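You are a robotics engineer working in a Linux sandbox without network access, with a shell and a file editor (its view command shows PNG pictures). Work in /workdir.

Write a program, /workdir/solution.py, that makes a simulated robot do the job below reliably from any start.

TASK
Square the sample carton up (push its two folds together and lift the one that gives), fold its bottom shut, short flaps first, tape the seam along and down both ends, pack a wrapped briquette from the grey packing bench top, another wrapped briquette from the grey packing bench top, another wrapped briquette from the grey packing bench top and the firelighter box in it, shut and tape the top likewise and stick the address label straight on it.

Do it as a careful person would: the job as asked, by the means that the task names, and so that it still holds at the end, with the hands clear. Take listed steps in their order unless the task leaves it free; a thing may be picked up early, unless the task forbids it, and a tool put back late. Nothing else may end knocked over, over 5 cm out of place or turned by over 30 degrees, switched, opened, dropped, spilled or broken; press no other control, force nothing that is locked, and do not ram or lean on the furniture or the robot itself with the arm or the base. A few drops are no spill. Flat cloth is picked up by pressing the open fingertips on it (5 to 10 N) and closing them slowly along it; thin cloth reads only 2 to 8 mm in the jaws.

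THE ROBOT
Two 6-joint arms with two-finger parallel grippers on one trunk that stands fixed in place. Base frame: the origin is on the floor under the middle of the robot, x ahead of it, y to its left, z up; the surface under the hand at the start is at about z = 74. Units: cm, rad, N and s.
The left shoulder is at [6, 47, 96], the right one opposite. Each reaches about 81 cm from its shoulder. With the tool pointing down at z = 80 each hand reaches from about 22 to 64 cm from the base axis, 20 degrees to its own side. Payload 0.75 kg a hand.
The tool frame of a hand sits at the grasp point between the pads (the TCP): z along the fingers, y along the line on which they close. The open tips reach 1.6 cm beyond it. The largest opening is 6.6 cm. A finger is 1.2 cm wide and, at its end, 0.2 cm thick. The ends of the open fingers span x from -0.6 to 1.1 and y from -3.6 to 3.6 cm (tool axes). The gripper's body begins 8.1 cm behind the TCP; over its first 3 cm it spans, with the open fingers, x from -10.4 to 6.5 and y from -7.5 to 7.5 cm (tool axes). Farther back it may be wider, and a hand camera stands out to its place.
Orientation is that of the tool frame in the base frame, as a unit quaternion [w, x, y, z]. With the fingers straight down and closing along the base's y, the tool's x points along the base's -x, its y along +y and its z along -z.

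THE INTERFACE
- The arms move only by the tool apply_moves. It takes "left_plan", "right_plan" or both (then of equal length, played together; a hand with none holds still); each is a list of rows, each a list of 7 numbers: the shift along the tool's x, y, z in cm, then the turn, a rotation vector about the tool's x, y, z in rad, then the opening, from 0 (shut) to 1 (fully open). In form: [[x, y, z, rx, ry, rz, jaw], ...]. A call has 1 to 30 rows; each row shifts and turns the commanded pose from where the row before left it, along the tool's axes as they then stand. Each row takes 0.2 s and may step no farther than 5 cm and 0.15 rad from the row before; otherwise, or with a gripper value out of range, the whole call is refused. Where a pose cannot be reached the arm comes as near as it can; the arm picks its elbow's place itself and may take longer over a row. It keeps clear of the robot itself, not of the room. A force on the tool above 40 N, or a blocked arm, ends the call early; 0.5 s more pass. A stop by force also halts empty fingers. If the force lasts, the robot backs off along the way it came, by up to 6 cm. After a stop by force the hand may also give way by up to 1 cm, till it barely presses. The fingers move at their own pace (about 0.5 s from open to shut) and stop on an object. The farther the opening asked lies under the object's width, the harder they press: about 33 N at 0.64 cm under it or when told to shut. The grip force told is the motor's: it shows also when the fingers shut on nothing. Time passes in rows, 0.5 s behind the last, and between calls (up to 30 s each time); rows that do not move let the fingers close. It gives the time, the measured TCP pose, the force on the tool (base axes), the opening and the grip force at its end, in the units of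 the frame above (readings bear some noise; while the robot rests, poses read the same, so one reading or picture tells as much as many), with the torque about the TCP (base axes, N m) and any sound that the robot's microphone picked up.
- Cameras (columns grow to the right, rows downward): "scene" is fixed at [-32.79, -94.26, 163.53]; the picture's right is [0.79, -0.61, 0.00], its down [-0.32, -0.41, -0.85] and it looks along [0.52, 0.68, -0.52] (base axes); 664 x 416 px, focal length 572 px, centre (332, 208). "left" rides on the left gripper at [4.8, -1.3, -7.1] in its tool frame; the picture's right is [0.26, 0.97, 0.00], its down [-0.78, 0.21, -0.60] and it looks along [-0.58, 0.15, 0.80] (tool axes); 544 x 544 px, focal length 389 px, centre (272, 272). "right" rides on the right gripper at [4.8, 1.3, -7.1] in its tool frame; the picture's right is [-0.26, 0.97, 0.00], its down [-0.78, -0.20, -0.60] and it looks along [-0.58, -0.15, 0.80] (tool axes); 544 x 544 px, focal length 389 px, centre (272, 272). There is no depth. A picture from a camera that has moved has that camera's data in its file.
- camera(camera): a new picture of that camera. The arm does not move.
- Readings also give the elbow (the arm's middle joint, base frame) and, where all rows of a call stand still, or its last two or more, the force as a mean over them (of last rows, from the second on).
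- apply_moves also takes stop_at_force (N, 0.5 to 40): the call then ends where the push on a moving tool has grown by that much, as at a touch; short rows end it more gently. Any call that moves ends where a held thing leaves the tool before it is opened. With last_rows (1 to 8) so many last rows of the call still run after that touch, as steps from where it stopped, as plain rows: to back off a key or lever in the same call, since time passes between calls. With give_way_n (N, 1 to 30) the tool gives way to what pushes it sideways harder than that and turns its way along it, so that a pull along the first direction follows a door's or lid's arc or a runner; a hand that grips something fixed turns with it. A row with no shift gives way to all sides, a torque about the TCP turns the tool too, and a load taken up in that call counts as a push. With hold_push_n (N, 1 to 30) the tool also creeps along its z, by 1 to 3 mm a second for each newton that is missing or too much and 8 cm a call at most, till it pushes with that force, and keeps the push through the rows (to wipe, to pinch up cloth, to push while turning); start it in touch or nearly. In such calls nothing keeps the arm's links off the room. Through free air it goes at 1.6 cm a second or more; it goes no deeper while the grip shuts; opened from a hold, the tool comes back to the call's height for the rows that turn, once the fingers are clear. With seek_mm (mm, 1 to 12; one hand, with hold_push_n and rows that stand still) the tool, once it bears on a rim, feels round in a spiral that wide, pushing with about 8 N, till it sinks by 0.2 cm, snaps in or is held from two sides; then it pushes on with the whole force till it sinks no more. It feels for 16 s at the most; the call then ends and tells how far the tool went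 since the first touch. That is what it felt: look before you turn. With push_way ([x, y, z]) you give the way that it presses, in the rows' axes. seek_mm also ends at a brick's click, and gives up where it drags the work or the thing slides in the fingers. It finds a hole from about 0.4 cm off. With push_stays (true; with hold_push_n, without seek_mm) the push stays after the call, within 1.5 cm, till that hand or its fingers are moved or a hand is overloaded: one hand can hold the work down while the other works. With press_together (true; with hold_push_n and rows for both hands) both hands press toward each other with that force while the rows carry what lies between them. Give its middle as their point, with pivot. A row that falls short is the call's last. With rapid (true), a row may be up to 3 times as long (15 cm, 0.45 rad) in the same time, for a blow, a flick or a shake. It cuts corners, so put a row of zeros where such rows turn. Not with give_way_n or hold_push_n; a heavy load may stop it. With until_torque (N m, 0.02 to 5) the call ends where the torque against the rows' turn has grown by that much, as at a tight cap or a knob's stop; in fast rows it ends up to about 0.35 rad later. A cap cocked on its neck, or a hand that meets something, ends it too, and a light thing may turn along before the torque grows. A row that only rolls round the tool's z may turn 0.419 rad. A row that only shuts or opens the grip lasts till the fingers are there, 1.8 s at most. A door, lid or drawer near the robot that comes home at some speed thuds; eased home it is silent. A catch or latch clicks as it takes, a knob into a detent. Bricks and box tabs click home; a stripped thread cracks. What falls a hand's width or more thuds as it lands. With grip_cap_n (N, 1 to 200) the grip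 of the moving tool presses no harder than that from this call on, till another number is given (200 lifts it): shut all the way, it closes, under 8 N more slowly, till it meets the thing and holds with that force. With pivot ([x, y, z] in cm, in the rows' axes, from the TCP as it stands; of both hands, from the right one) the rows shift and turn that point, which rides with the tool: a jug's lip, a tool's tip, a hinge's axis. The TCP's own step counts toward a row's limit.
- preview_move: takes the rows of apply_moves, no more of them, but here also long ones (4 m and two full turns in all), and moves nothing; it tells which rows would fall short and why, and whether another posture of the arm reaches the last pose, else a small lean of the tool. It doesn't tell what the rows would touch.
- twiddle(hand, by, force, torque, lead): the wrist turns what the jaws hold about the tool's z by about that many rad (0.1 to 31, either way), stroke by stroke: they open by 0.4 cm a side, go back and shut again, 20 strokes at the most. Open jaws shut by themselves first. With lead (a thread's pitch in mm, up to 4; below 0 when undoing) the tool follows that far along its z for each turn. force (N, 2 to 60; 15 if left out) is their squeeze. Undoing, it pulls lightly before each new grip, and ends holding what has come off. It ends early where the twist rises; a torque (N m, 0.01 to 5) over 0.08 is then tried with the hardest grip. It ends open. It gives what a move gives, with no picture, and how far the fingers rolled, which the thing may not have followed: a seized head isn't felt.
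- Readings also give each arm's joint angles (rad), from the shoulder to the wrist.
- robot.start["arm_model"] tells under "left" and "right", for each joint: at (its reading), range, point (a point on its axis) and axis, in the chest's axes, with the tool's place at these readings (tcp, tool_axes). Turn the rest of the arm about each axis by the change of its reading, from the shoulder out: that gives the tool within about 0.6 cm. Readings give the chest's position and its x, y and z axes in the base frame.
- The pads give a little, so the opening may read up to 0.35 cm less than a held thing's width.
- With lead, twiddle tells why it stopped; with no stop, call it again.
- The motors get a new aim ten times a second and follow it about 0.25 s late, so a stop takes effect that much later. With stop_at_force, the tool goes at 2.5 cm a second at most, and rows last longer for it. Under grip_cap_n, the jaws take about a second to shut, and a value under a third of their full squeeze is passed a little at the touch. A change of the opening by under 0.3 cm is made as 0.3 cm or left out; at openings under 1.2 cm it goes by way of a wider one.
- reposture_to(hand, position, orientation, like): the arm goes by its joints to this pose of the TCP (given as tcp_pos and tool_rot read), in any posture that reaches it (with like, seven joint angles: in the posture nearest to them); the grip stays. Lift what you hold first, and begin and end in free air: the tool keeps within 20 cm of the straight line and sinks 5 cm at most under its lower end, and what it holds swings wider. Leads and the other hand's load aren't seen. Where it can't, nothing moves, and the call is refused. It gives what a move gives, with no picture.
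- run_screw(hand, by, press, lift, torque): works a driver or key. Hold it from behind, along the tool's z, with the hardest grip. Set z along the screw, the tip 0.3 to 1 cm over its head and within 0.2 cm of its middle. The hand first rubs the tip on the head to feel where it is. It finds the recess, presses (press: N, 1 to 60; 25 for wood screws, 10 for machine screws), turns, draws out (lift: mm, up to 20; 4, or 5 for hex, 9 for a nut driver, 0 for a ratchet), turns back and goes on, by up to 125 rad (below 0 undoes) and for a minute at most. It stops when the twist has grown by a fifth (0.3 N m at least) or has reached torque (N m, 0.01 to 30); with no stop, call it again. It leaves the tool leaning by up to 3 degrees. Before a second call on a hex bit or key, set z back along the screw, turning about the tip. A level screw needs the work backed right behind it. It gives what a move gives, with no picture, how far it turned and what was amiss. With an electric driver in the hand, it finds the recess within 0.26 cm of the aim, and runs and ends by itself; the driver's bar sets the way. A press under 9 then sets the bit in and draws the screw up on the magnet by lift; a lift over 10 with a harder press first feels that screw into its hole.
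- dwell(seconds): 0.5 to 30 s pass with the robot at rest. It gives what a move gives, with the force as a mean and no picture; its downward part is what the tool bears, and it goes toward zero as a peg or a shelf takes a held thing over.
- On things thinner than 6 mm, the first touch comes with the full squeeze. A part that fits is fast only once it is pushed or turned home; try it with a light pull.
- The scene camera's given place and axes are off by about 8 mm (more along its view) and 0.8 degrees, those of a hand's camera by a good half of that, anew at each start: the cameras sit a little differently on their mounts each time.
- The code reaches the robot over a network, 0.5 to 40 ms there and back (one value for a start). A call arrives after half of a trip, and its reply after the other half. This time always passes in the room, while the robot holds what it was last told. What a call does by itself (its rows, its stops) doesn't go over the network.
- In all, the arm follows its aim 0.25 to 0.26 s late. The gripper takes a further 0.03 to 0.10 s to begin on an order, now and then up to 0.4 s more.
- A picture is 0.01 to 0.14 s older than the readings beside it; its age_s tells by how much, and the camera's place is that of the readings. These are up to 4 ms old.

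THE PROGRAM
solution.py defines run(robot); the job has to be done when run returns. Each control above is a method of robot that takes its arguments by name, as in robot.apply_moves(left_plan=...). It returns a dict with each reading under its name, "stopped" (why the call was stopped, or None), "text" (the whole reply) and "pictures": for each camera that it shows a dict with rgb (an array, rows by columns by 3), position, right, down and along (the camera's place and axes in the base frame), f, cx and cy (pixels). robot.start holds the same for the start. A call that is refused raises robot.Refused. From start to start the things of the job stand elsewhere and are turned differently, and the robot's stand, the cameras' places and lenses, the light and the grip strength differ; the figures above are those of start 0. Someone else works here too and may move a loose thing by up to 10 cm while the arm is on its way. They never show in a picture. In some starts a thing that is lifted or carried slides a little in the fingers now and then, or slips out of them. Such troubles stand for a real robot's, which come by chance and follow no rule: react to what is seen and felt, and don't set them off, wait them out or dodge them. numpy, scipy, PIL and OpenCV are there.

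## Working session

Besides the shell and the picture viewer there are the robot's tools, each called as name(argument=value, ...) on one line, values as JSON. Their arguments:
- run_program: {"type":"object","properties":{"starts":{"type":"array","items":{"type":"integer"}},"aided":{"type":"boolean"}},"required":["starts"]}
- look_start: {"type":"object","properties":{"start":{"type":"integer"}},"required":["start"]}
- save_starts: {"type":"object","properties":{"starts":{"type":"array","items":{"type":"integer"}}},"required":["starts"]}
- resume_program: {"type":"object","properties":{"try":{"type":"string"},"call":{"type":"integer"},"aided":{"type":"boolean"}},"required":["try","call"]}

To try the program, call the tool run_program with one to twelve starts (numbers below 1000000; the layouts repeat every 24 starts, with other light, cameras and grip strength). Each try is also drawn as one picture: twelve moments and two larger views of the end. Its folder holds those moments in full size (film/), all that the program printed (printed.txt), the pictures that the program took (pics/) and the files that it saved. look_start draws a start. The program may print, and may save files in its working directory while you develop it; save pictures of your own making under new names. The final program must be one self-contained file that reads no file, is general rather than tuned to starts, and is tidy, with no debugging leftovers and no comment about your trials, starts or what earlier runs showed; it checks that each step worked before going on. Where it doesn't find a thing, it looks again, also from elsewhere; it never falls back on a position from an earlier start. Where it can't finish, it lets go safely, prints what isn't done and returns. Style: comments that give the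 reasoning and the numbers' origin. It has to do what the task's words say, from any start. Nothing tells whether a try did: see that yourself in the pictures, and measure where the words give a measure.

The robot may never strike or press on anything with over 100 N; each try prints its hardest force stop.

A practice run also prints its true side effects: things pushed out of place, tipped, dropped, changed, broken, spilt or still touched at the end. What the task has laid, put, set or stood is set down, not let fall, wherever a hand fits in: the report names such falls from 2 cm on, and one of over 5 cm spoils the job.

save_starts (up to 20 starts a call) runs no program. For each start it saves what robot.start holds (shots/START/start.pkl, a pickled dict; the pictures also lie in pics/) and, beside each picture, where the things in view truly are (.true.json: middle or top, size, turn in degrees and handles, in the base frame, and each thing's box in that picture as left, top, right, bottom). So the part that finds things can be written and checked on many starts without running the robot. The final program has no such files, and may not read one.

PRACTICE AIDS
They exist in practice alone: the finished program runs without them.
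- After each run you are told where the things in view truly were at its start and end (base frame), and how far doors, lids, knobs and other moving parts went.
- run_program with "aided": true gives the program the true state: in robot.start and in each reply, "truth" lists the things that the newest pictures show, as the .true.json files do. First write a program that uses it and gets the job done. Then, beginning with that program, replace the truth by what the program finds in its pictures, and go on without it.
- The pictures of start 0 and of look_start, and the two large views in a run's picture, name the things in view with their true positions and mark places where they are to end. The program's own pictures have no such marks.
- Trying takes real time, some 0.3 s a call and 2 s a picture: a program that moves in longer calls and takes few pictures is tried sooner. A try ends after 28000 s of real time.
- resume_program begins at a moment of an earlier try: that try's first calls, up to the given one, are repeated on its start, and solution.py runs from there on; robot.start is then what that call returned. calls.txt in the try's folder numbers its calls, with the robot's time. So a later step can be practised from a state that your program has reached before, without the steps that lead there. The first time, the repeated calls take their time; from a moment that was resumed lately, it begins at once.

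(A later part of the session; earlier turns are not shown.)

View /workdir/tmp/a.png

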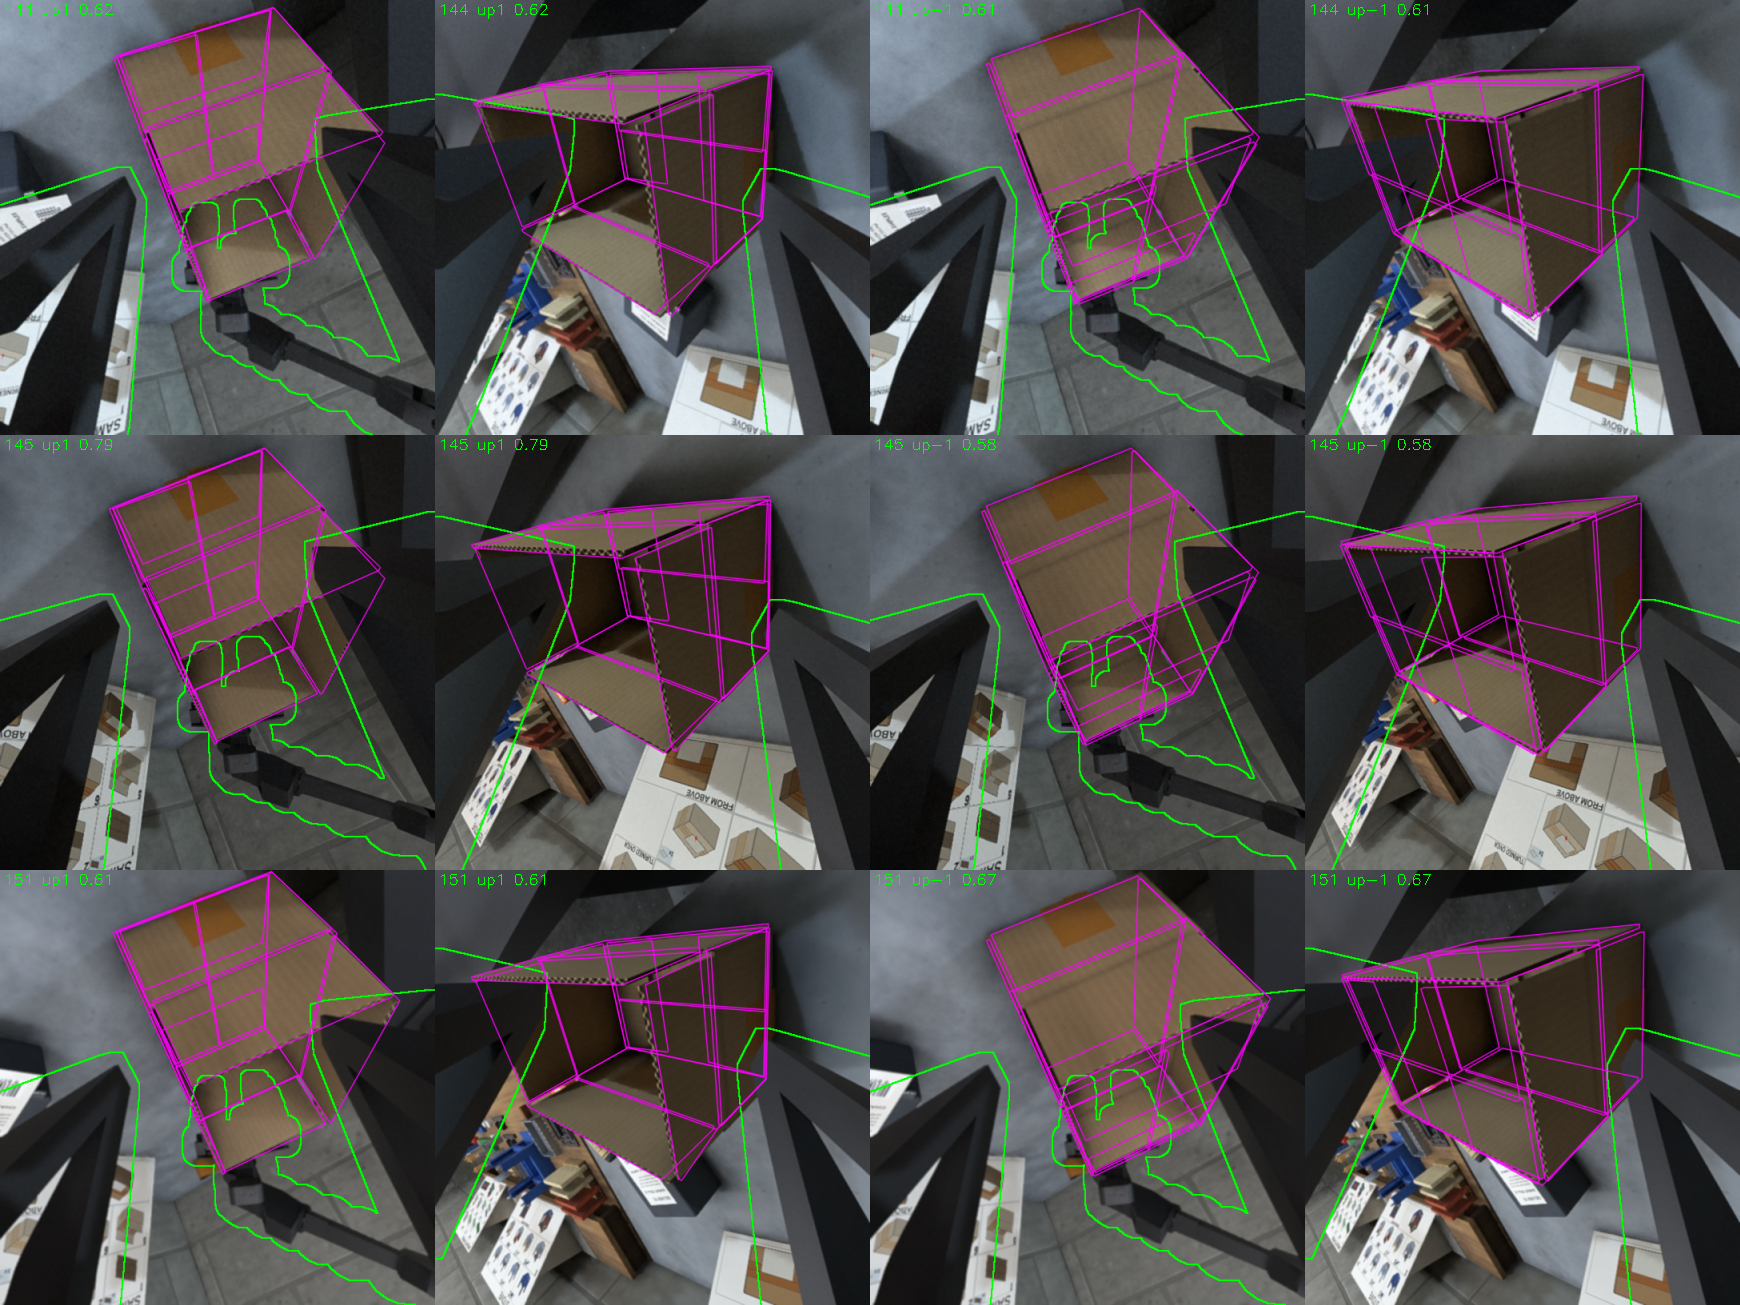

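```bash
cd /workdir && sed -n 150,260p src2/f_find.py; cat src2/h_ways.py
```

```text
                    "orange", [((-4.5, -2.5, -1.5), (4.5, 2.5, 1.5))],
                    [(u, v, 0, 1.5) for u in (-3, -1, 1, 3) for v in (-1, 1)], 4.92)
# The gun lies on its side: x runs from the handle's middle to the head, y toward the tape roll.
TAPE_GUN = Kind(BENCH + 2.9, [("red", 78, patch(6.3, 1.1, 1.5, (.3, 0))),
                              ("red", 79.3, patch(0, 0, 1.5, (13.2, 2.5), 3.75))],
                range(-180, 180, 6),
                [brick((-5.75, -.95, -1.55), (7, .95, 1.55)), 3.63 * RING + vec(12.95, 2.7, 2.4)],
                "red", [((-6, -1.2, -2), (8, 1.2, 2)), ((7.8, -3, -2.9), (18.6, 7.8, 2.9)),
                        ((17, -4.9, -2.9), (24.3, 2, 2.6))],
                [*[(u, 0, 0, 2.3) for u in (-4, -1, 2)],
                 *[(13.3 + 2.6 * u, 2.4 + 2.6 * v, 0, 3.6) for u, v, _ in RING[::3]],
                 *[(u, v, w, 1.4) for u, v in ((23, -3.6), (21, -1.5), (19.5, -3)) for w in (-1.6, 1.6)]],
                2.16)
GUN_ROLL = np.vstack([5.5 * RING + vec(12.95, 2.7, w) for w in (-2.4, 2.4)])
GUN_SOLIDS = [np.vstack([GUN_ROLL] + [1.15 * RING + vec(23.1, -3.7, w) for w in (-2.4, 2.4)]),
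              TAPE_GUN.solids[0]]  # the tape from the roll to the roller, and the handle


def resting(gun):
    """A pose of the gun, raised or lowered till it touches the bench."""
    return gun + (BENCH - (gun @ np.vstack(GUN_SOLIDS + [(13, 2, -2.9)]))[:, 2].min()) * Z


def fallen_gun(roll, pitch):
    """The gun as it may lie after a fall: on either side, or on edge with its handle's end down."""
    tilt = Pose(R=about(Y, -pitch) @ about(X, roll))
    z, tape = resting(tilt).p[2], tilt @ GUN_ROLL
    marks = [("red", z + 1, patch(6, 1.3, 1.5)),
             ("warm", z + tape[:, 2].mean() + 2, patch(*.45 * np.ptp(tape, 0)[:2], 2, tape.mean(0)))]
    return Kind(z, marks, range(-180, 180, 6), GUN_SOLIDS, "warm", tilt=tilt)


FALLEN_GUNS = [fallen_gun(0, 0), fallen_gun(90, 7), fallen_gun(180, 0), fallen_gun(-90, 22)]
# The label lies on its dark feeder, and its -x end stands out over the feeder's front.
LABEL = Kind(BENCH + 7.5, [("light", 81.5, patch(5.7, 3.8, 2))], range(-85, 86, 6),
             [brick((-5.7, -3.8, -.02), (5.7, 3.8, 0))],
             "light", [((-3.5, -6, -7.5), (8.5, 6, 0)), ((-5.7, -3.8, -.3), (0, 3.8, .1))],
             [(u, v, w, 2) for u, w in ((-1.5, -1.5), (3, -4.5)) for v in (-2, 2)])
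STUCK_LABEL = Kind(BENCH + 2 * LID, [("pale", BENCH + 2 * LID, patch(5.7, 3.8, 1))], range(0, 180, 6),
                   LABEL.solids, "pale")
GOODS = ["first briquette", "second briquette", "third briquette", "firelighter box"]
KINDS = {"tape gun": TAPE_GUN, "label": LABEL, GOODS[3]: FIRELIGHTERS,
         **dict.fromkeys(GOODS[:3], BRIQUETTE)}


def fit_held_gun(view, tool, in_hand):
    """The gun's pose in the tool frame, from the outline of its tape roll, roller and handle.

    Between the pads it can slide and turn in their plane, and twist a little. Gives None if it has
    turned too far.
    """
    def pose(numbers):
        return Pose((numbers[0], 0, numbers[1]), about(Z, numbers[3]) @ about(Y, numbers[2])) @ in_hand

    numbers, share, _ = fit([view], lambda n: [tool @ pose(n) @ solid for solid in GUN_SOLIDS],
                            "warm", np.zeros(4), vec(.7, .5, 6, 3), (40, 24, 16, 10, 6, 4))
    return pose(numbers) if share > .35 and abs(numbers[2]) < 12 else None


def taped(views, lid):
    """Whether tape lies over the whole seam, and from its ends at least 3.5 cm down the walls.

    Its gloss can wash out its colour, so it is only asked to differ from the card beside it.
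    """
    faces = [(Z, np.outer(np.linspace(-10, 10, 20), X))]
    faces += [(side * X, side * (LENGTH / 2 + BOARD) * X - np.outer(np.linspace(1.2, 3.5, 6), Z))
              for side in (-1, 1)]
    across = vec(-.9, -.3, .3, .9, -6, -5, 5, 6)[:, None, None] * Y
    for normal, line in faces:
        points, found = lid @ (line + across), np.zeros(len(line), bool)
        for view in views:
            warmth, free = view.sample("warmth", view.project(points))
            if unit(view.pose.p - points[0, 0]) @ lid.R @ normal > .15 and free[4:].any():
                found |= free[:4].all(0) & (abs(warmth[:4].mean(0) - np.median(warmth[4:][free[4:]])) > .12)
        if found.mean() < .8:
            return False
    return True


def away_from(boxes, distance, z=BENCH + 1):
    """The cells of the map that are at least so far from the boxes."""
    return box_distance(MAP + z * Z, boxes) > distance


def find_room(views):
    """The bench's front edge, the map's cells where things may lie, and the fixed things."""
    # A wooden bench with other work adjoins on the right, and a wall 119 cm to the left of that.
    wood = np.median(from_above(views, "warm", BENCH, 1)[36:90], axis=0)
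    right = MAP[0, max(range(20, 130), key=lambda k: 2 * wood[k - 8:k].sum() - wood[k:k + 30].sum()), 1]
    along = MAP[0, :, 1] - right
    light = from_above(views, "light", BENCH, 0)
    rise = np.roll(light, -2, axis=0) - np.roll(light, 2, axis=0)
    edge = np.median(rise[20:52, abs(along - 50) < 50], axis=1)  # the floor before it is dark
    front = MAP[20 + edge.argmax(), 0, 0] + .5 if edge.max() > .3 else 18.0
    # The leaflet is 42 cm wide and leans back by 28 degrees from a bright, straight foot.
    _, p, degrees = search([(ramp(rise, .1, .3), patch(.8, 21, 2))], range(-16, 17, 2),
                           (abs(MAP[..., 0] - front - 41) < 14) & (abs(along - 65) < 35))
    foot = flat(p, degrees)
    usable = (abs(along - 60) < 58) & away_from([block(foot, (0, -30, 0), (50, 30, 9))], 1.5)
    return front, usable, {
        "leaflet": [block(foot @ Pose(R=about(Y, 28)), (0, -22, 0), (16, 22, 30.5))],
        "room": [block(Pose(), (0, -150, 0), (150, right - 2, 90)),
                 block(Pose(), (-50, right + 118, 0), (150, 150, 250)),
                 block(Pose(), (front + 59, -150, 0), (150, 150, 250))]}


# ----------------------------------------------------------------------------------------------
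# Ways of the hands on the carton. All angles are in degrees.
# ----------------------------------------------------------------------------------------------

BALL = FINGER[0, :3] * vec(1, 0, 1)  # the middle of the shut fingertips' round end
TOE, HEEL = vec(-.3, 0, 1.6), vec(.8, 0, 1.6)  # the tips' edges; the heel is on the camera's side


def lean(toward, degrees):
    """Tool axes with the fingers leaning from straight down, and the camera underneath."""
    return axes(toward * sin(degrees) - Z * cos(degrees), y=np.cross(Z, toward))


def poke(point, toward, degrees, roll, force=(0, 0, 0)):
    """The aim that has the shut fingertips at a point.

    Hard presses are made with the tips edge-on: pressed flatwise, a thin tip catches in the card.
    """
    return Aim(placed(lean(heading(toward), degrees) @ about(Z, roll), BALL, point), 0, force)


def squaring_ways(carton, right_lean):
    """Each hand sets both fingertips against a fold; the right fold is the one that gives.

    The fingers taper by 20 degrees. Leaning by more, the left ones bear on the lower layer of card
    and leave the upper one free to rise. The creases keep only a little over half of a bend, so
    the carton is then rocked onto its lower crease and pushed on to its stop at 135 degrees.
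    Each stage is the skew, then (along, up, lean) for each hand.
    """
    def rocked(skew, rock, left, right, spare=.2):
        return (skew, (LENGTH * (cos(rock) - .5) + spare, LENGTH * sin(rock) + .2, left),
                (-LENGTH / 2 - WIDTH * cos(skew - rock) - spare, WIDTH * sin(skew - rock) - .7, right))

    fold, up = LENGTH / 2 + WIDTH / 2 * cos(carton.skew), max(WIDTH * sin(carton.skew) - .7, -.2)
    stop = (fold + .6, -.15, 0)
    stages = [(180, (fold + .9, 5, 0), (-fold - 1.2, up + 5, 0)), (180, stop, (-fold - 1.2, up, 0)),
              (5, stop, (-16, -.2, 0)), (20, stop, (-14.9, 6, 0)), (36, stop, (-13.9, 9.5, 0)),
              rocked(53, 8, 30, 18), rocked(80, 18, 40, 30), rocked(100, 23, 48, 35),
              rocked(116, 26, 48, 35), rocked(126, 36, 50, 40),
              *[rocked(90 + rock, rock, 52, 45) for rock in (44, 51, 41, 25)],
              rocked(100, 10, 50, 40), rocked(92, 2, 50, 40, 2.5), rocked(98, 8, 50, 40, 4)]
    stages = [stage for stage in stages if stage[0] > 1.3 * carton.skew]
    if carton.skew > 40:  # half open already: it has to be squeezed before it can be rocked
        stages.insert(2, rocked(carton.skew + 12, 0, 30, 18))
    middle, x = flat(carton.pose.p, 0).p + .35 * Z, carton.pose.x
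    return {hand: [Aim(placed(lean(-side * x, max(tilt, first)), TOE,
                              middle + along * x + up * Z), OPEN)
                   for along, up, tilt in (stage[side] for stage in stages)]
            for hand, side, first in zip(HANDS, (1, -1), (23, right_lean))}


def turning_way(carton, goal, degrees, hand, spin_, first, last):
    """One hand's part in lifting the carton between its short walls and rolling it to `goal`.

    The open fingertips press with 10 N, enough for the packed carton's 4.5 N. They stand `spin_`
    round from the walls' level, and rock on the wall from the `first` slope to the `last`, which
    keeps the hand above the bench at both ends.
    """
    side, start, up = 1 if hand == "left" else -1, carton.pose, about(X, spin_) @ Z
    rest, outline = rotvec(goal.R @ (start.R @ about(X, degrees)).T), carton.at(Pose()).points()

    def hold(pose, t, out=0.0, force=0):
        slope = first + (last - first) * t
        R = axes(-side * X * cos(slope) - up * sin(slope), x=-up)
        on_wall = placed(R, TOE if slope > 0 else HEEL, side * (LENGTH / 2 + BOARD + out) * X)
        return Aim(pose @ on_wall, OPEN, -side * force * pose.x)

    way = [hold(start, 0, 2.5), hold(start, 0), hold(start, 0, force=10)]
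    for t in np.linspace(0, 1, max(abs(degrees) // 15, 2) + 1):
        pose = Pose(start.p + (goal.p - start.p) * t, rot(rest * t) @ start.R @ about(X, degrees * t))
        lift = BENCH + 1.7 - (pose @ outline)[:, 2].min()
        if abs(degrees) > 90:  # the gripper's mount swings through underneath
            lift = max(lift, BENCH + 14 * min(1, 1.5 - t) - pose.p[2])
        way.append(hold(pose + lift * Z, t, force=10))
    return way + [hold(goal, 1, force=10), hold(goal, 1), hold(goal, 1, 2.5)]


def short_flap_way(carton, i, most, roll):
    """Push a short flap in, halfway up, and follow it back. The hand steepens as the flap dips."""
    inward = bearing(carton.wall(i)[0].y)
    way = [poke(carton.flap(carton.up, i, a) @ (0, -.8, 4), inward, np.interp(a, (0, most), (50, 151 - most)), roll)
           for a in (-25, 0, 20, 45, 70, 90, 101, most, 101, 90, 70, 50)]
    return way + [way[-1].pose.back(4) + 3 * Z]


def crease_way(carton, i, way_round, stages):
    """The jaws astride a short wall, the inner one on its flap. Stages: (inward, up, opening).

    Leaning by 11 degrees lifts the gripper's mount over the long flap.
    """
    frame = carton.wall(i)[0]
    R = axes(-Z, y=way_round * frame.y) @ about(Y, -11)
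    crease = frame.p + SHORT_HINGE * Z - 1.6 * unit(R[:, 0] * vec(1, 1, 0))
    return [Aim(placed(R, (TOE + HEEL) / 2, crease + inward * frame.y + up * Z), gap)
            for inward, up, gap in stages]


def hook(carton, i, way, degrees, slant, roll, force=0):
    """The shut fingers lie over a long flap's edge to draw it in (way 1) or out (-1).

    They meet an upright flap with their slope, so that part of the force goes down into the bench
    and the light carton does not slide. `slant` turns them in that slope's plane.
    """
    ahead, bent = way * carton.wall(i)[0].y, way * degrees
    slope = min(np.interp(bent, (-24, 0, 50, 90), (20, 38, 38, 22)), 38 if way > 0 else 25)
    tilt, between = slope - 20, max(slope - bent, 0)  # the fingers taper by 20 degrees
    R = about(ahead * cos(slope) - Z * sin(slope), slant) @ lean(-ahead, tilt) @ about(Z, roll)
    flap = carton.flap(carton.up, i, degrees)
    off = .65 + (FLAP - 5.8) * math.tan(math.radians(min(between, 52)))
    point = flap @ (0, -BOARD / 2 - way * off, 5.8) - 5.5 * carton.pose.x  # where both hands reach
    return Aim(placed(R, BALL, point), 0, force * (way * flap.y * cos(between) - flap.z * sin(between)))


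def hook_way(carton, i, goal, slant, roll):
    now, way = carton.flaps[carton.up][i], np.sign(goal)
    aims = [hook(carton, i, way, a, slant, roll) for a in np.linspace(now, goal, 9)]
    behind = aims[0].pose - 1.8 * way * carton.wall(i)[0].y
    return [Aim(behind + 4 * Z, 0), behind, *aims, aims[-1].pose + 8 * Z]


def pinch_way(carton, i, degrees, height, roll):
    """The jaws take a long flap, opposite to where `hook` meets the other one, and press it down."""
    flap, x = carton.flap(carton.up, i), carton.pose.x
    R = axes(x * sin(degrees) - flap.z * cos(degrees), y=np.cross(flap.z, x)) @ about(Z, roll)
    return [Aim(placed(R, BALL, flap @ (0, -BOARD / 2, height + up) - 5.5 * x), gap, -force * Z)
            for up, gap, force in ((5, 4, 0), (0, 4, 0), (0, 4, 0), *[(0, 0, 0)] * 4, (0, 0, 20))]


def packing_ways(lid, n, hold, way_round):
    """The goods go side by side across the floor, which leaves the short flaps room to dip.

    Upright, the gripper's rail fits only over the middle 6 cm. So the two ends are filled first,
    with the hand rolled. Stages: (along, up from the bench, roll).
    """
    along, up, roll = ((7.8, 3.2, 33), (-7.8, 3.2, -33), (3.1, 2.6, 8), (-2.4, 2.3, -4))[n]
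    part = .7 if n < 2 else 1
    stages = [(part * along, 20, part * roll), (part * along, up + 3.6, part * roll),
              *[(along, up + more, roll) for more in (2.4, 1.2, 0)]]
    return {"left": [Aim(lid @ Pose((along, 0, up - 2 * LID), about(Y, -roll) @ about(Z, way_round)) @ hold.pose, 0)
                     for along, up, roll in stages]}


# The gun is held across the handle, next to its head, which is as near as the fingers get to its
# weight (3.5 N). The roller's radius is 1.15 cm.
GUN_HOLD = Aim(Pose((6, 0, 1), lean(-X, -3)), 5.5)
GUN_ROLLER, GUN_MIDDLE = vec(23.1, -3.7, 0), vec(11.5, 1, 0)
# The roller's tracks, as (along the seam, above its height on the lid, the gun's tilt ahead, force
# along, force up). Tape sticks from about 5 N on. Unrolling it makes the roller trail by over 1 cm,
# so it is lifted well past each edge before it presses again. Each leg ends with such a new press.
END = LENGTH / 2 + BOARD + 1.15
READY = ((9, 7, 28, 0, 0),)
TO_FAR_WALL = ((10, 0, 15, 1.5, -7), (13.5, 0, 18, 1.5, -2), (14.5, .5, 30, 1, 0), (14, .5, 72, 1, 0),
               (13.6, -2.9, 75, 0, -1), (END, -2.9, 75, 0, -1), (END, -2.9, 75, -5.5, -1))
TACK = (((8, 3.5, 35, 0, 0), (-1, 4, 25, 0, 0), (-1, 0, 25, 0, 0), (-1, 0, 25, 0, -7)), TO_FAR_WALL)
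STRIP = (((8, 3.5, 35, 0, 0), (0, 4, 25, 0, 0), (-13, 5, -5, 0, 0), (-14.7, 4, -35, 0, 0), (-14.2, -6.1, -35, 0, 0), (-END, -6.1, -35, 0, 0),
          (-END, -6.1, -35, 6.5, 0)),
         ((-END, -1.6, -35, 6.5, 1), (-12.6, -1.6, -35, 0, 1), (-12.8, 1.6, -20, 0, 1), (-9.3, 1.3, 5, 1, 0),
          (-9.3, 0, 5, 1, 0), (-9.3, 0, 5, 1, -7)), TO_FAR_WALL)
TAIL = -5.9  # the roller's height that gives the leaflet's 5 cm of tape down the far wall
AWAY = ((16, TAIL, 45, 0, 0), (20, 9, 45, 0, 0))


def tipping_way(gun, hold, degrees, shift, turn, slope=0):
    """Roll the gun about its handle while the bench bears its head, and slide and turn it."""
    level = rotvec(axes(heading(bearing(gun.x)) - slope * Z, x=Z) @ axes(gun.x, x=Z).T)
    return [resting(Pose(gun.p + t * shift,
                         about(Z, t * turn) @ rot(t * level) @ gun.R @ about(X, t * degrees))) @ hold.pose
            for t in np.linspace(0, 1, 7)]


def gun_way(lid, in_hand, track):
    """The left hand's way for a track of the roller; in_hand is the gun's pose in the tool frame."""
    way = []
    for along, up, tilt, push, lift in track:
        gun = placed(about(lid.y, tilt) @ axes(lid.y, x=-Z), GUN_ROLLER, lid @ (along, 0, up + 1.15))
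        tool = gun @ in_hand.inv()
        aim = Aim(tool, 0, push * lid.x + lift * Z, in_hand @ GUN_ROLLER)
        aim.push += Aim(tool, 0, 3.5 * Z, in_hand @ GUN_MIDDLE).push
        # The pads twist by 3.5 degrees for each N m.
        aim.pose = tool.turned(about(lid.y, .035 * aim.push[3:] @ lid.y), tool.p)
        way.append(aim)
    return way


def nip(label, way_round, swing, along=0.0, up=0.0, slope=20, gap=None):
    """The fingertips above and below a label's pose, 1 cm in from its end.

    `swing` turns the hand in the plane of its pads, which makes no difference to the label.
    """
    R = axes(label.x * cos(slope) - Z * sin(slope), y=way_round * Z) @ about(Y, way_round * swing)
    return Aim(placed(R, (TOE + HEEL) / 2, label @ (along - 4.7, 0, up)), gap)


def peeling_way(*how):
    return [nip(*how, -2.5, 1.1, 24, 3), nip(*how, 0, 0, 23),
            *[nip(*how, *at, gap=0) for at in ((0, 2.5), (-1, 4), (-3, 6), (-5, 9))]]


def laying_way(*how):
    """The label hangs by 34 degrees, so its far end sticks first; the hand swings down round that."""
    return [*[nip(*how, *at, gap=0) for at in
              ((1.7, 10), (1.7, 6.5), (1.5, 5), (.7, 3.5, 22), (.2, 2, 25), (0, 1, 27))],
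            *[nip(*how, *at, 27, 1.2) for at in ((0, 1.3), (-5.3, 1.3), (-6, 5))]]
```

```bash
cd /workdir && cat src2/c_bot.py src2/i_hand.py
```

```text
# ----------------------------------------------------------------------------------------------
# Both arms: checked moves among the known things
# ----------------------------------------------------------------------------------------------

# The robot's own plate (front edge and top triangulated from hand pictures), the arms' feet on
# it, and the camera pole.
PLATE = 17.7
ROBOT_BODY = [block(Pose(), (-30, -62, 70), (PLATE, 62, 83.6)),
              block(Pose(), (-2, 39, 83), (14, 55, 93)), block(Pose(), (-2, -55, 83), (14, -39, 93)),
              block(Pose(), (1, 42, 93), (11, 52, 101)), block(Pose(), (1, -52, 93), (11, -42, 101)),
              block(Pose(), (-30, -8, 83), (-6, 8, 170))]


class Mover:
    def __init__(self, robot):
        self.robot, self.reply = robot, robot.start
        self.arms = {hand: Arm(hand) for hand in HANDS}
        self.world = {"bench": [block(Pose(), (0, -150, 0), (150, 150, BENCH))], "robot": ROBOT_BODY}
        self.heard = ""  # the sounds of the last move
        self.slack = 0  # how much less room than usual will do, once a step has failed
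        self.random = np.random.default_rng(0)

    # -- readings

    def joints(self, hand):
        return np.delete(np.array(self.reply[hand + "_joint angles"], float), 2)

    def where(self, hand):
        return self.arms[hand].tool(self.joints(hand))

    def aim(self, hand):
        return self.arms[hand].tool()

    def opening(self, hand):
        return self.reply[hand + "_finger_gap"]

    # -- commands

    def settle(self, hand, q=None, push=np.zeros(6)):
        """Send the arm to q (or where it is) by an absolute command, so that its aim is known."""
        arm = self.arms[hand]
        q = self.joints(hand) if q is None else q
        command = q - arm.sag(q, push)
        pose = arm.tool(command, true=False)
        x, y, z, w = Rotation.from_matrix(pose.R).as_quat()
        with contextlib.suppress(self.robot.Refused):  # then it is as near there as it can come
            self.reply = self.robot.reposture_to(hand=hand, position=pose.p.tolist(),
                                                 orientation=[w, x, y, z],
                                                 like=np.insert(command, 2, 0).tolist())
        arm.q, arm.push, arm.sent, arm.trend = q, push, pose, np.zeros(6)

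    def play(self, paths, rest=0):
        """Run {hand: (joint rows, gaps, pushes)} and then `rest` still rows."""
        first, count = 0, max(len(path[0]) for path in paths.values()) + rest
        self.heard = ""
        while first < count:
            plans = {}
            for hand, (Q, gaps, pushes) in paths.items():
                arm, rows = self.arms[hand], []
                for i in np.minimum(np.arange(first, min(first + 30, count)), len(Q) - 1):
                    arm.trend = np.clip(arm.trend + (Q[i] - arm.q) / .003, -1, 1)
                    arm.q, arm.gap, arm.push = Q[i], float(gaps[i]), pushes[i]
                    command = arm.q - arm.sag(arm.q, arm.push) + DEAD_BAND * arm.trend
                    pose = arm.tool(command, true=False)
                    row, arm.sent = arm.sent.inv() @ pose, pose
                    rows.append([*row.p.tolist(), *rotvec(row.R).tolist(), arm.gap / OPEN])
                plans[hand + "_plan"] = rows
            self.reply = self.robot.apply_moves(**plans)
            self.heard += str(self.reply.get("heard", ""))
            if self.reply["stopped"]:
                for hand, arm in self.arms.items():  # a stop makes both aim where they stand
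                    arm.q, arm.push = self.joints(hand), np.zeros(6)
                    arm.sent = arm.tool(arm.q - arm.sag(arm.q), true=False)
                raise Trouble(self.reply["stopped"])
            # The robot gives up on a row that rolls a nearly straight wrist. Going there by the
            # joints gets past it.
            short = [re.search(r"\d+", str(note)) for key, note in self.reply.items()
                     if "out of reach" in key]
            first += int(short[0].group()) + 1 if short else 30
            for hand, (Q, _, pushes) in paths.items() if short else ():
                i = min(first, len(Q)) - 1
                self.settle(hand, Q[i], pushes[i])

    def aims(self, hand, way):
        """A way may be a pose, an aim or a list of them; a gap holds till the next is given."""
        gap, full = self.arms[hand].gap, []
        for point in way if isinstance(way, list) else [way]:
            point = copy.copy(point) if isinstance(point, Aim) else Aim(point)
            gap = point.gap = gap if point.gap is None else point.gap
            full.append(point)
        return full

    def go(self, step=2.0, turn=0.1, rest=0, **ways):
        """Move in straight lines through the given aims, `step` cm and `turn` rad a row."""
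        for hand, way in ways.items():
            ways[hand] = self.aims(hand, self.aim(hand)) + self.aims(hand, way)
            ways[hand][0].push = self.arms[hand].push
        paths, cuts = {}, 1
        for hand, (P, R, gaps, pushes) in interpolate(ways, step, turn).items():
            Q = self.arms[hand].solve(P, R, self.arms[hand].q[3])
            if joint_room(Q[1:]) < -0.2:
                raise Trouble(f"the {hand} arm cannot reach along its way")
            paths[hand] = np.clip(Q, JOINT_LOW + .01, JOINT_HIGH - .01), gaps, pushes
            cuts = np.maximum(cuts, np.ceil(np.abs(np.diff(Q, axis=0)).max(1) / .2))
        times = np.r_[0, np.cumsum(cuts)]  # no joint is to turn by more than 0.2 rad in a row
        self.play({hand: [interp1d(times, column, axis=0)(np.arange(1, times[-1] + 1))
                          for column in path] for hand, path in paths.items()}, rest)

    def grip(self, hand, gap):
        arm = self.arms[hand]
        self.play({hand: ([arm.q], [gap], [arm.push])}, rest=3)
        return self.opening(hand)

    def lag(self, hand):
        return self.aim(hand).p - self.where(hand).p

    def needed_force(self, hand, most):
        """The force that the hand should be told to exert, to make good most of its lag."""
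        arm = self.arms[hand]
        give = [arm.tool(arm.q + arm.sag(arm.q) - arm.sag(arm.q, np.r_[newton, 0, 0, 0])).p - arm.tool().p
                for newton in (X, Y, Z)]
        # 0.15 cm/N is added, so that friction does not call for much force where the arm is stiff.
        force = arm.push[:3] + .8 * np.linalg.solve(give + .15 * np.eye(3), self.lag(hand))
        return force * most / max(norm(force), most)

    # -- planning

    def hull(self, hand, Q=None, gaps=None):
        arm = self.arms[hand]
        gaps = self.opening(hand) if gaps is None or len(arm.load) else gaps
        return arm.spheres(arm.q if Q is None else Q, gaps)

    def clearance(self, hull, other=None, touch=(), poke=(), ignore=()):
        """For each row, the room round an arm.

        Fingers and load may meet the things in `touch`, the fingertips alone those in `poke`.
        """
        centres, radii = hull
        room, n = np.full(len(centres), 99.0), np.arange(len(radii))
        for name, boxes in self.world.items():
            if name not in ignore:
                part = ((n >= FINGERS) & (n < ARM) if name in touch else
                        (n != 0) & (n != len(FINGER)) if name in poke else n)
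                wide = radii + 1.7 * (name == "robot") * (n < ARM)  # it keeps that far from itself
                room = np.minimum(room, (box_distance(centres[:, part], boxes) - wide[part]).min(1))
        if other is not None:
            apart = norm(centres[:, :, None] - other[0][:, None]) - radii[:, None] - other[1]
            room = np.minimum(room, apart.min((1, 2)) - 1)  # the robot keeps about 1 cm itself
        return room

    def rate(self, ways, beat=-99.0, **kinds):
        """Least room (cm) along ways that are played together, and the joint angles along them.

        A joint's room counts as 1 cm for each 0.05 rad. Of equally good postures the one nearer
        to the present one wins. Ways that cannot `beat` a given room are not looked at in full.
        """
        rows = interpolate({hand: self.aims(hand, way) for hand, way in ways.items()}, 2.5, .2)
        room, paths = 99.0, {}
        for hand, (P, R, *_) in rows.items():
            arm = self.arms[hand]
            both = [arm.solve(P, R, flip=flip) for flip in (1, -1)]
            paths[hand] = max(both, key=lambda Q: min(joint_room(Q), .2) - .003 * norm(Q[0] - arm.q))
            room = min(room, 20 * joint_room(paths[hand]), wrist_room(paths[hand]))
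        other = None
        for hand, Q in paths.items():
            if room > beat:
                hull = self.hull(hand, Q, rows[hand][2])
                room, other = min(room, self.clearance(hull, other, **kinds).min()), hull
        return room, paths

    def roomiest(self, options, make, enough=1.5, need=0.0, **kinds):
        """The first option whose ways, make(*option), have enough room, or else the roomiest.

        Gives the room and the option, which is None if none has what is needed.
        """
        most, best = need, None
        for option in options:
            room = self.rate(make(*option), beat=most, **kinds)[0]
            if room > most:
                most, best = room, option
            if room >= enough:
                break
        return most, best

    def choose(self, what, options, make, enough=1.5, need=0.0, **kinds):
        best = self.roomiest(options, make, enough, need - self.slack, **kinds)[1]
        if best is None:
            raise Trouble(f"there is no room to {what}")
        return best

    def plan(self, what, options, make, *limits, **kinds):
        return make(*self.choose(what, options, make, *limits, **kinds))

    @contextlib.contextmanager
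    def keeping_out(self, *boxes):
        self.world["kept free"] = list(boxes)
        try:
            yield
        finally:
            del self.world["kept free"]

    def choose_pair(self, what, options, make, enough=1.5, need=0.0, **kinds):
        """An option for each hand's way, make(hand, *option), such that the two go together."""
        options = list(options)
        good = [sorted(options, key=lambda o: -min(enough, self.rate({hand: make(hand, *o)}, need,
                                                                     **kinds)[0]))[:5]
                for hand in HANDS]
        pair = self.choose(what, itertools.product(*good),
                           lambda *two: {hand: make(hand, *o) for hand, o in zip(HANDS, two)},
                           enough, need, **kinds)
        return dict(zip(HANDS, pair))

    def route(self, hand, goal, gap, margin):
        """Postures from here to the goal, joined by clear straight lines in joint space."""
        arm, other = self.arms[hand], self.hull(OTHER[hand])
        start = arm.q
        ends = np.array([start, goal])
        tight = self.clearance(self.hull(hand, ends, gap), other) - .15
        steepest = min(-sin(arm.steepest), *arm.chain(ends)[1][:, 2, 2] - .05) - .001

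        def clear(a, b):
            Q = np.linspace(a, b, int(norm((b - a) * vec(55, 55, 45, 18, 25, 14)) / 2) + 2)
            # The robot is given poses, so it cannot be told to roll a straight wrist.
            if np.abs(Q[:, 4]).min() < .15 and abs(b[3] - a[3]) > abs(b[4] - a[4]) + .05:
                return False
            if arm.chain(Q)[1][:, 2, 2].min() < steepest:
                return False
            # Near its ends a route need only be as clear as they are.
            need = np.minimum(margin, (tight + 4 * norm(Q[:, None] - ends)).min(1))
            return bool((self.clearance(self.hull(hand, Q, gap), other) >= need).all())

        if clear(start, goal):
            return [start, goal]
        trees = [[start]], [[goal]]  # each entry is a route from that tree's root
        for n in range(500):
            # Detours begin small and lean upward (shoulder back), where the free air is.
            spread = min(1, .15 + n / 100)
            via = start + self.random.uniform() * (goal - start)
            via += spread * self.random.normal((0, -.4, -.2, 0, 0, 0), (.4, .35, .4, .8, .7, .8))
            via = np.clip(via, JOINT_LOW + vec(1.2, .5, .5, .1, .1, .1), JOINT_HIGH - .1)
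            joined = []
            for tree in trees:
                for branch in sorted(tree, key=lambda b: norm(b[-1] - via) + .2 * len(b))[:2]:
                    if clear(branch[-1], via):
                        tree.append(branch + [via])
                        joined.append(branch)
                        break
            if len(joined) == 2:
                points, k = joined[0] + [via] + joined[1][::-1], 1
                while k < len(points) - 1:
                    if clear(points[k - 1], points[k + 1]):
                        del points[k]
                    else:
                        k += 1
                return points
        return None

    def travel(self, hand, goal, gap=None):
        """Go through free air to a posture, easing in and out so that the arm does not swing."""
        arm = self.arms[hand]
        gap = arm.gap if gap is None else gap
        margin = 4.5 if len(arm.load) else 2.5  # a load may have turned in the fingers
        route, rows = functools.partial(self.route, hand, goal, max(gap, self.opening(hand))), []
        points = route(margin) or route(1)
        if not points:
            raise Trouble(f"the {hand} arm finds no clear way")
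            P, R = arm.chain(np.linspace(a, b, 21))[:2]
            turn = Rotation.from_matrix(R[:-1].transpose(0, 2, 1) @ R[1:]).magnitude().max()
            n = max(20 * norm(np.diff(P, axis=0)).max() / 4, 20 * turn / .125,
                    np.abs(b - a).max() / .15)  # within a row's 5 cm and 0.15 rad
            steps = np.r_[.4, np.ones(math.ceil(max(n - .8, 0))), .4]
            rows += [a + (b - a) * t for t in np.cumsum(steps) / steps.sum()]
        self.play({hand: (rows, [gap] * len(rows), np.zeros((len(rows), 6)))})
        if np.abs(self.joints(hand) - goal).max() > .05:
            self.settle(hand, goal)

    def retreat(self, hand):
        """Draw a hand straight out of a tight place, the way that gains most room."""
        here, other = self.aim(hand), self.hull(OTHER[hand])
        if self.clearance(self.hull(hand), other)[0] < 1:
            def gain(shift):
                path = self.arms[hand].solve(here.p + np.outer((.2, .5, 1), shift),
                                             np.array([here.R] * 3), self.arms[hand].q[3])
                room = self.clearance(self.hull(hand, path), other)
                return np.minimum(room, 2).sum() + min(0, 200 * joint_room(path))

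            ways = [-here.z, Z, Z - here.z, self.arms[hand].shoulder - here.p] + [Z + heading(b) for b in range(0, 360, 60)]
            self.go(**{hand: here + max(5 * unit(ways), key=gain)})

    def park(self, hand):
        self.retreat(hand)
        self.travel(hand, vec(.25, -.3, 1.75, 0, 1.65, 0))  # high up, before its own shoulder

    def begin(self, ways):
        """Bring the hands to the first poses of their ways. An idle hand makes way."""
        paths = self.rate(ways, beat=99)[1]

        def room(hand):
            path = paths[hand] if len(ways) == 1 else paths[hand][0]
            return self.clearance(self.hull(hand, path), self.hull(OTHER[hand]), ignore=self.world).min()

        for n, hand in enumerate(sorted(ways, key=room, reverse=True)):
            if n == 0 and room(hand) < 4 and not self.arms[OTHER[hand]].push.any():
                self.park(OTHER[hand])
            self.retreat(hand)
            self.travel(hand, paths[hand][0], self.aims(hand, ways[hand])[0].gap)

    def follow(self, ways, **how):
        self.begin(ways)
        self.go(**{hand: way[1:] for hand, way in ways.items()}, **how)

    def wait(self, seconds):
        self.reply = self.robot.dwell(seconds=seconds)


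# ----------------------------------------------------------------------------------------------
# Picking things up and setting them down
# ----------------------------------------------------------------------------------------------

def holds(degrees, along, roll, gap):
    """Aims on a briquette or the box, both ways round: leaning along it, off its middle, rolled."""
    return [Aim(Pose(R=about(X, roll)) @ Pose((side * along, 0, .7), lean(side * X, degrees)), gap)
            for side in (1, -1)]


def all_holds(name, leans, rolls):
    """Where the fully open jaws have no room, 1.4 cm more than the thing's width must do."""
    return [hold for gap in (OPEN, KINDS[name].width + 1.4) for roll in rolls for grasp in leans
            for hold in holds(*grasp, roll, gap)]


def twisted(hold, degrees):
    return Aim(hold.pose @ Pose(R=about(Z, degrees)), hold.gap)


def grasp_way(pose, hold):
    return [Aim((pose @ hold.pose).back(off), hold.gap) for off in (7, 0)]


class Handler(Looker):
    def __init__(self, robot):
        super().__init__(robot)
        self.held = {}  # for each hand that holds a thing: its name, the hold, where it came from
        self.gun_fell = False
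        self.gun_swings = False  # whether the grip has proved too weak to lift the gun level

    def burden(self, hand, name=None, hold=None):
        """Count a thing in with a hand's hull, or with no name take it off."""
        spheres = np.zeros((0, 4)) if name is None else KINDS[name].spheres
        centres = (hold.pose if hold else Pose()).inv() @ spheres[:, :3]
        self.arms[hand].load = np.column_stack([centres, spheres[:, 3]])
        self.arms[hand].steepest = 40 if name == "tape gun" and self.gun_swings else 90

    def fits(self, hand, name, pose, hold, room=.4):
        """Whether the hand has room to take a thing at this pose, or to let go of it."""
        ways = {hand: grasp_way(pose, hold)}
        return self.rate(ways, room, ignore=(name,), poke=("bench",))[0] > room

    def grips(self, hand):
        width = KINDS[self.held[hand][0]].width  # a box that has fallen on its side is 2.9 cm wide
        most = OPEN if len(self.arms[hand].load) else width + .7  # once lifted, it may pry the jaws
        return min(width, 2.9) - .7 < self.opening(hand) < most

    def check_hold(self, hand):
        if not self.grips(hand):
            raise Trouble(f"the {self.held[hand][0]} is not in the hand")

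    def lifting_way(self, name, pose, hold):
        def tipped_first(degrees, aside, turn):  # so its weight bears on one pad, and cannot swing it
            way = tipping_way(pose, hold, degrees, aside * Y, turn)
            return {"left": way + [way[-1] + 10 * Z]}

        if name == "tape gun" and self.gun_swings:
            return self.plan("tip the tape gun", itertools.product((65, -65), (0, 4, -4, 8), (0, 25, -25)),
                             tipped_first, 1, -1, touch=("bench",))["left"]
        return grasp_way(pose, Aim(hold.pose))[::-1]

    def pick(self, hand, name, hold):
        kind, pose = KINDS[name], self.things[name]
        self.begin({hand: grasp_way(pose, hold)})
        self.wait(.5)
        now, share = kind.refine([self.shoot(hand)], pose.p, bearing(pose.x))
        if share < .3 or norm(now.p - pose.p) > 2.2:
            raise Trouble(f"the {name} is no longer where it was")
        self.go(step=1.5, rest=2, **{hand: grasp_way(now, hold)})
        self.held[hand] = name, hold, now
        self.grip(hand, 0)
        self.check_hold(hand)
        self.note(name, None)
        # Lifted level, the gun swings round in a grip of under 27 N.
        self.gun_swings |= name == "tape gun" and self.reply["left_gripper_force"] < 27
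        self.burden(hand, name, hold)
        self.go(step=1, **{hand: self.lifting_way(name, now, hold)})
        self.check_hold(hand)

    def let_go(self, hand, spare):
        """Open by just so much, lest a finger push the thing or its neighbours."""
        name = self.held.pop(hand)[0]
        self.burden(hand)
        self.grip(hand, min(KINDS[name].width + spare, OPEN))

    def put(self, hand, pose):
        name, hold, _ = self.held[hand]
        self.follow({hand: self.lifting_way(name, pose + .1 * Z, hold)[::-1]}, step=1.2, rest=2)
        self.check_hold(hand)
        self.let_go(hand, 1.4)
        self.note(name, pose)
        self.go(**{hand: self.aim(hand).back(7)})

    def places(self, name, near, keep_out):
        """Free places for a thing, the nearest first, well inside the bench since it may roll."""
        free = self.usable & (MAP[..., 0] > self.front + 2.5) & away_from(self.boxes(name) + keep_out, 4.6)
        cells = MAP[::3, ::3][(free & (MAP[..., 0] > self.front + 6))[::3, ::3]]
        for p in cells[np.argsort(norm(cells - near * vec(1, 1, 0)))]:
            for degrees in (-30, 0, -60, 30):
                ends = np.int32((p + np.outer((-1, 1), 4 * heading(degrees)) - MAP[0, 0]) / CELL + .5)
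                if (ends[:, :2] < free.shape).all() and free[ends[:, 0], ends[:, 1]].all():
                    yield flat(p, degrees, KINDS[name].z)

    def shift(self, name, places):
        """Move a thing to the first of the places at which one of the hands can set it down."""
        options = all_holds(name, ((0, 0), (15, 0), (30, 0), (15, -3), (15, 3)), (0, 10, -10, 20, -20, 30, -30))
        for room in (.5, .1, -.3):  # the hull is a little larger than the hand
            grasps = [(hand, hold) for hand in HANDS for hold in itertools.islice(
                (hold for hold in options if self.fits(hand, name, self.things[name], hold, room)), 6)]
            if grasps:
                break
        for place in places if grasps else ():
            for (hand, hold), pose in itertools.product(grasps, (place, place @ Pose(R=about(Z, 180)))):
                if norm((pose.p - self.arms[hand].shoulder)[:2]) < 58 and self.fits(hand, name, pose, hold, room):
                    self.pick(hand, name, hold)
                    return self.put(hand, pose)
        raise Trouble(f"there is no room to move the {name}")

    def nearer_hand(self, name):
        return "left" if name in self.things and self.things[name].p[1] > 0 else "right"

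    def recover(self):
        """After trouble: stop pressing, put back what is held, and get the hands clear."""
        slipped = "left the tool" in str(self.reply.get("stopped"))
        for hand in HANDS:
            self.settle(hand)
        for hand, (name, hold, origin) in list(self.held.items()):
            if self.grips(hand) and not slipped:
                self.put(hand, origin)
            else:  # it will be looked for under the hand
                lost = self.where(hand) @ hold.pose.inv()
                self.note(name, flat(lost.p, bearing(lost.x), origin.p[2]))
                self.gun_fell |= name == "tape gun"
                self.let_go(hand, OPEN)
        for hand in HANDS:
            self.retreat(hand)
```

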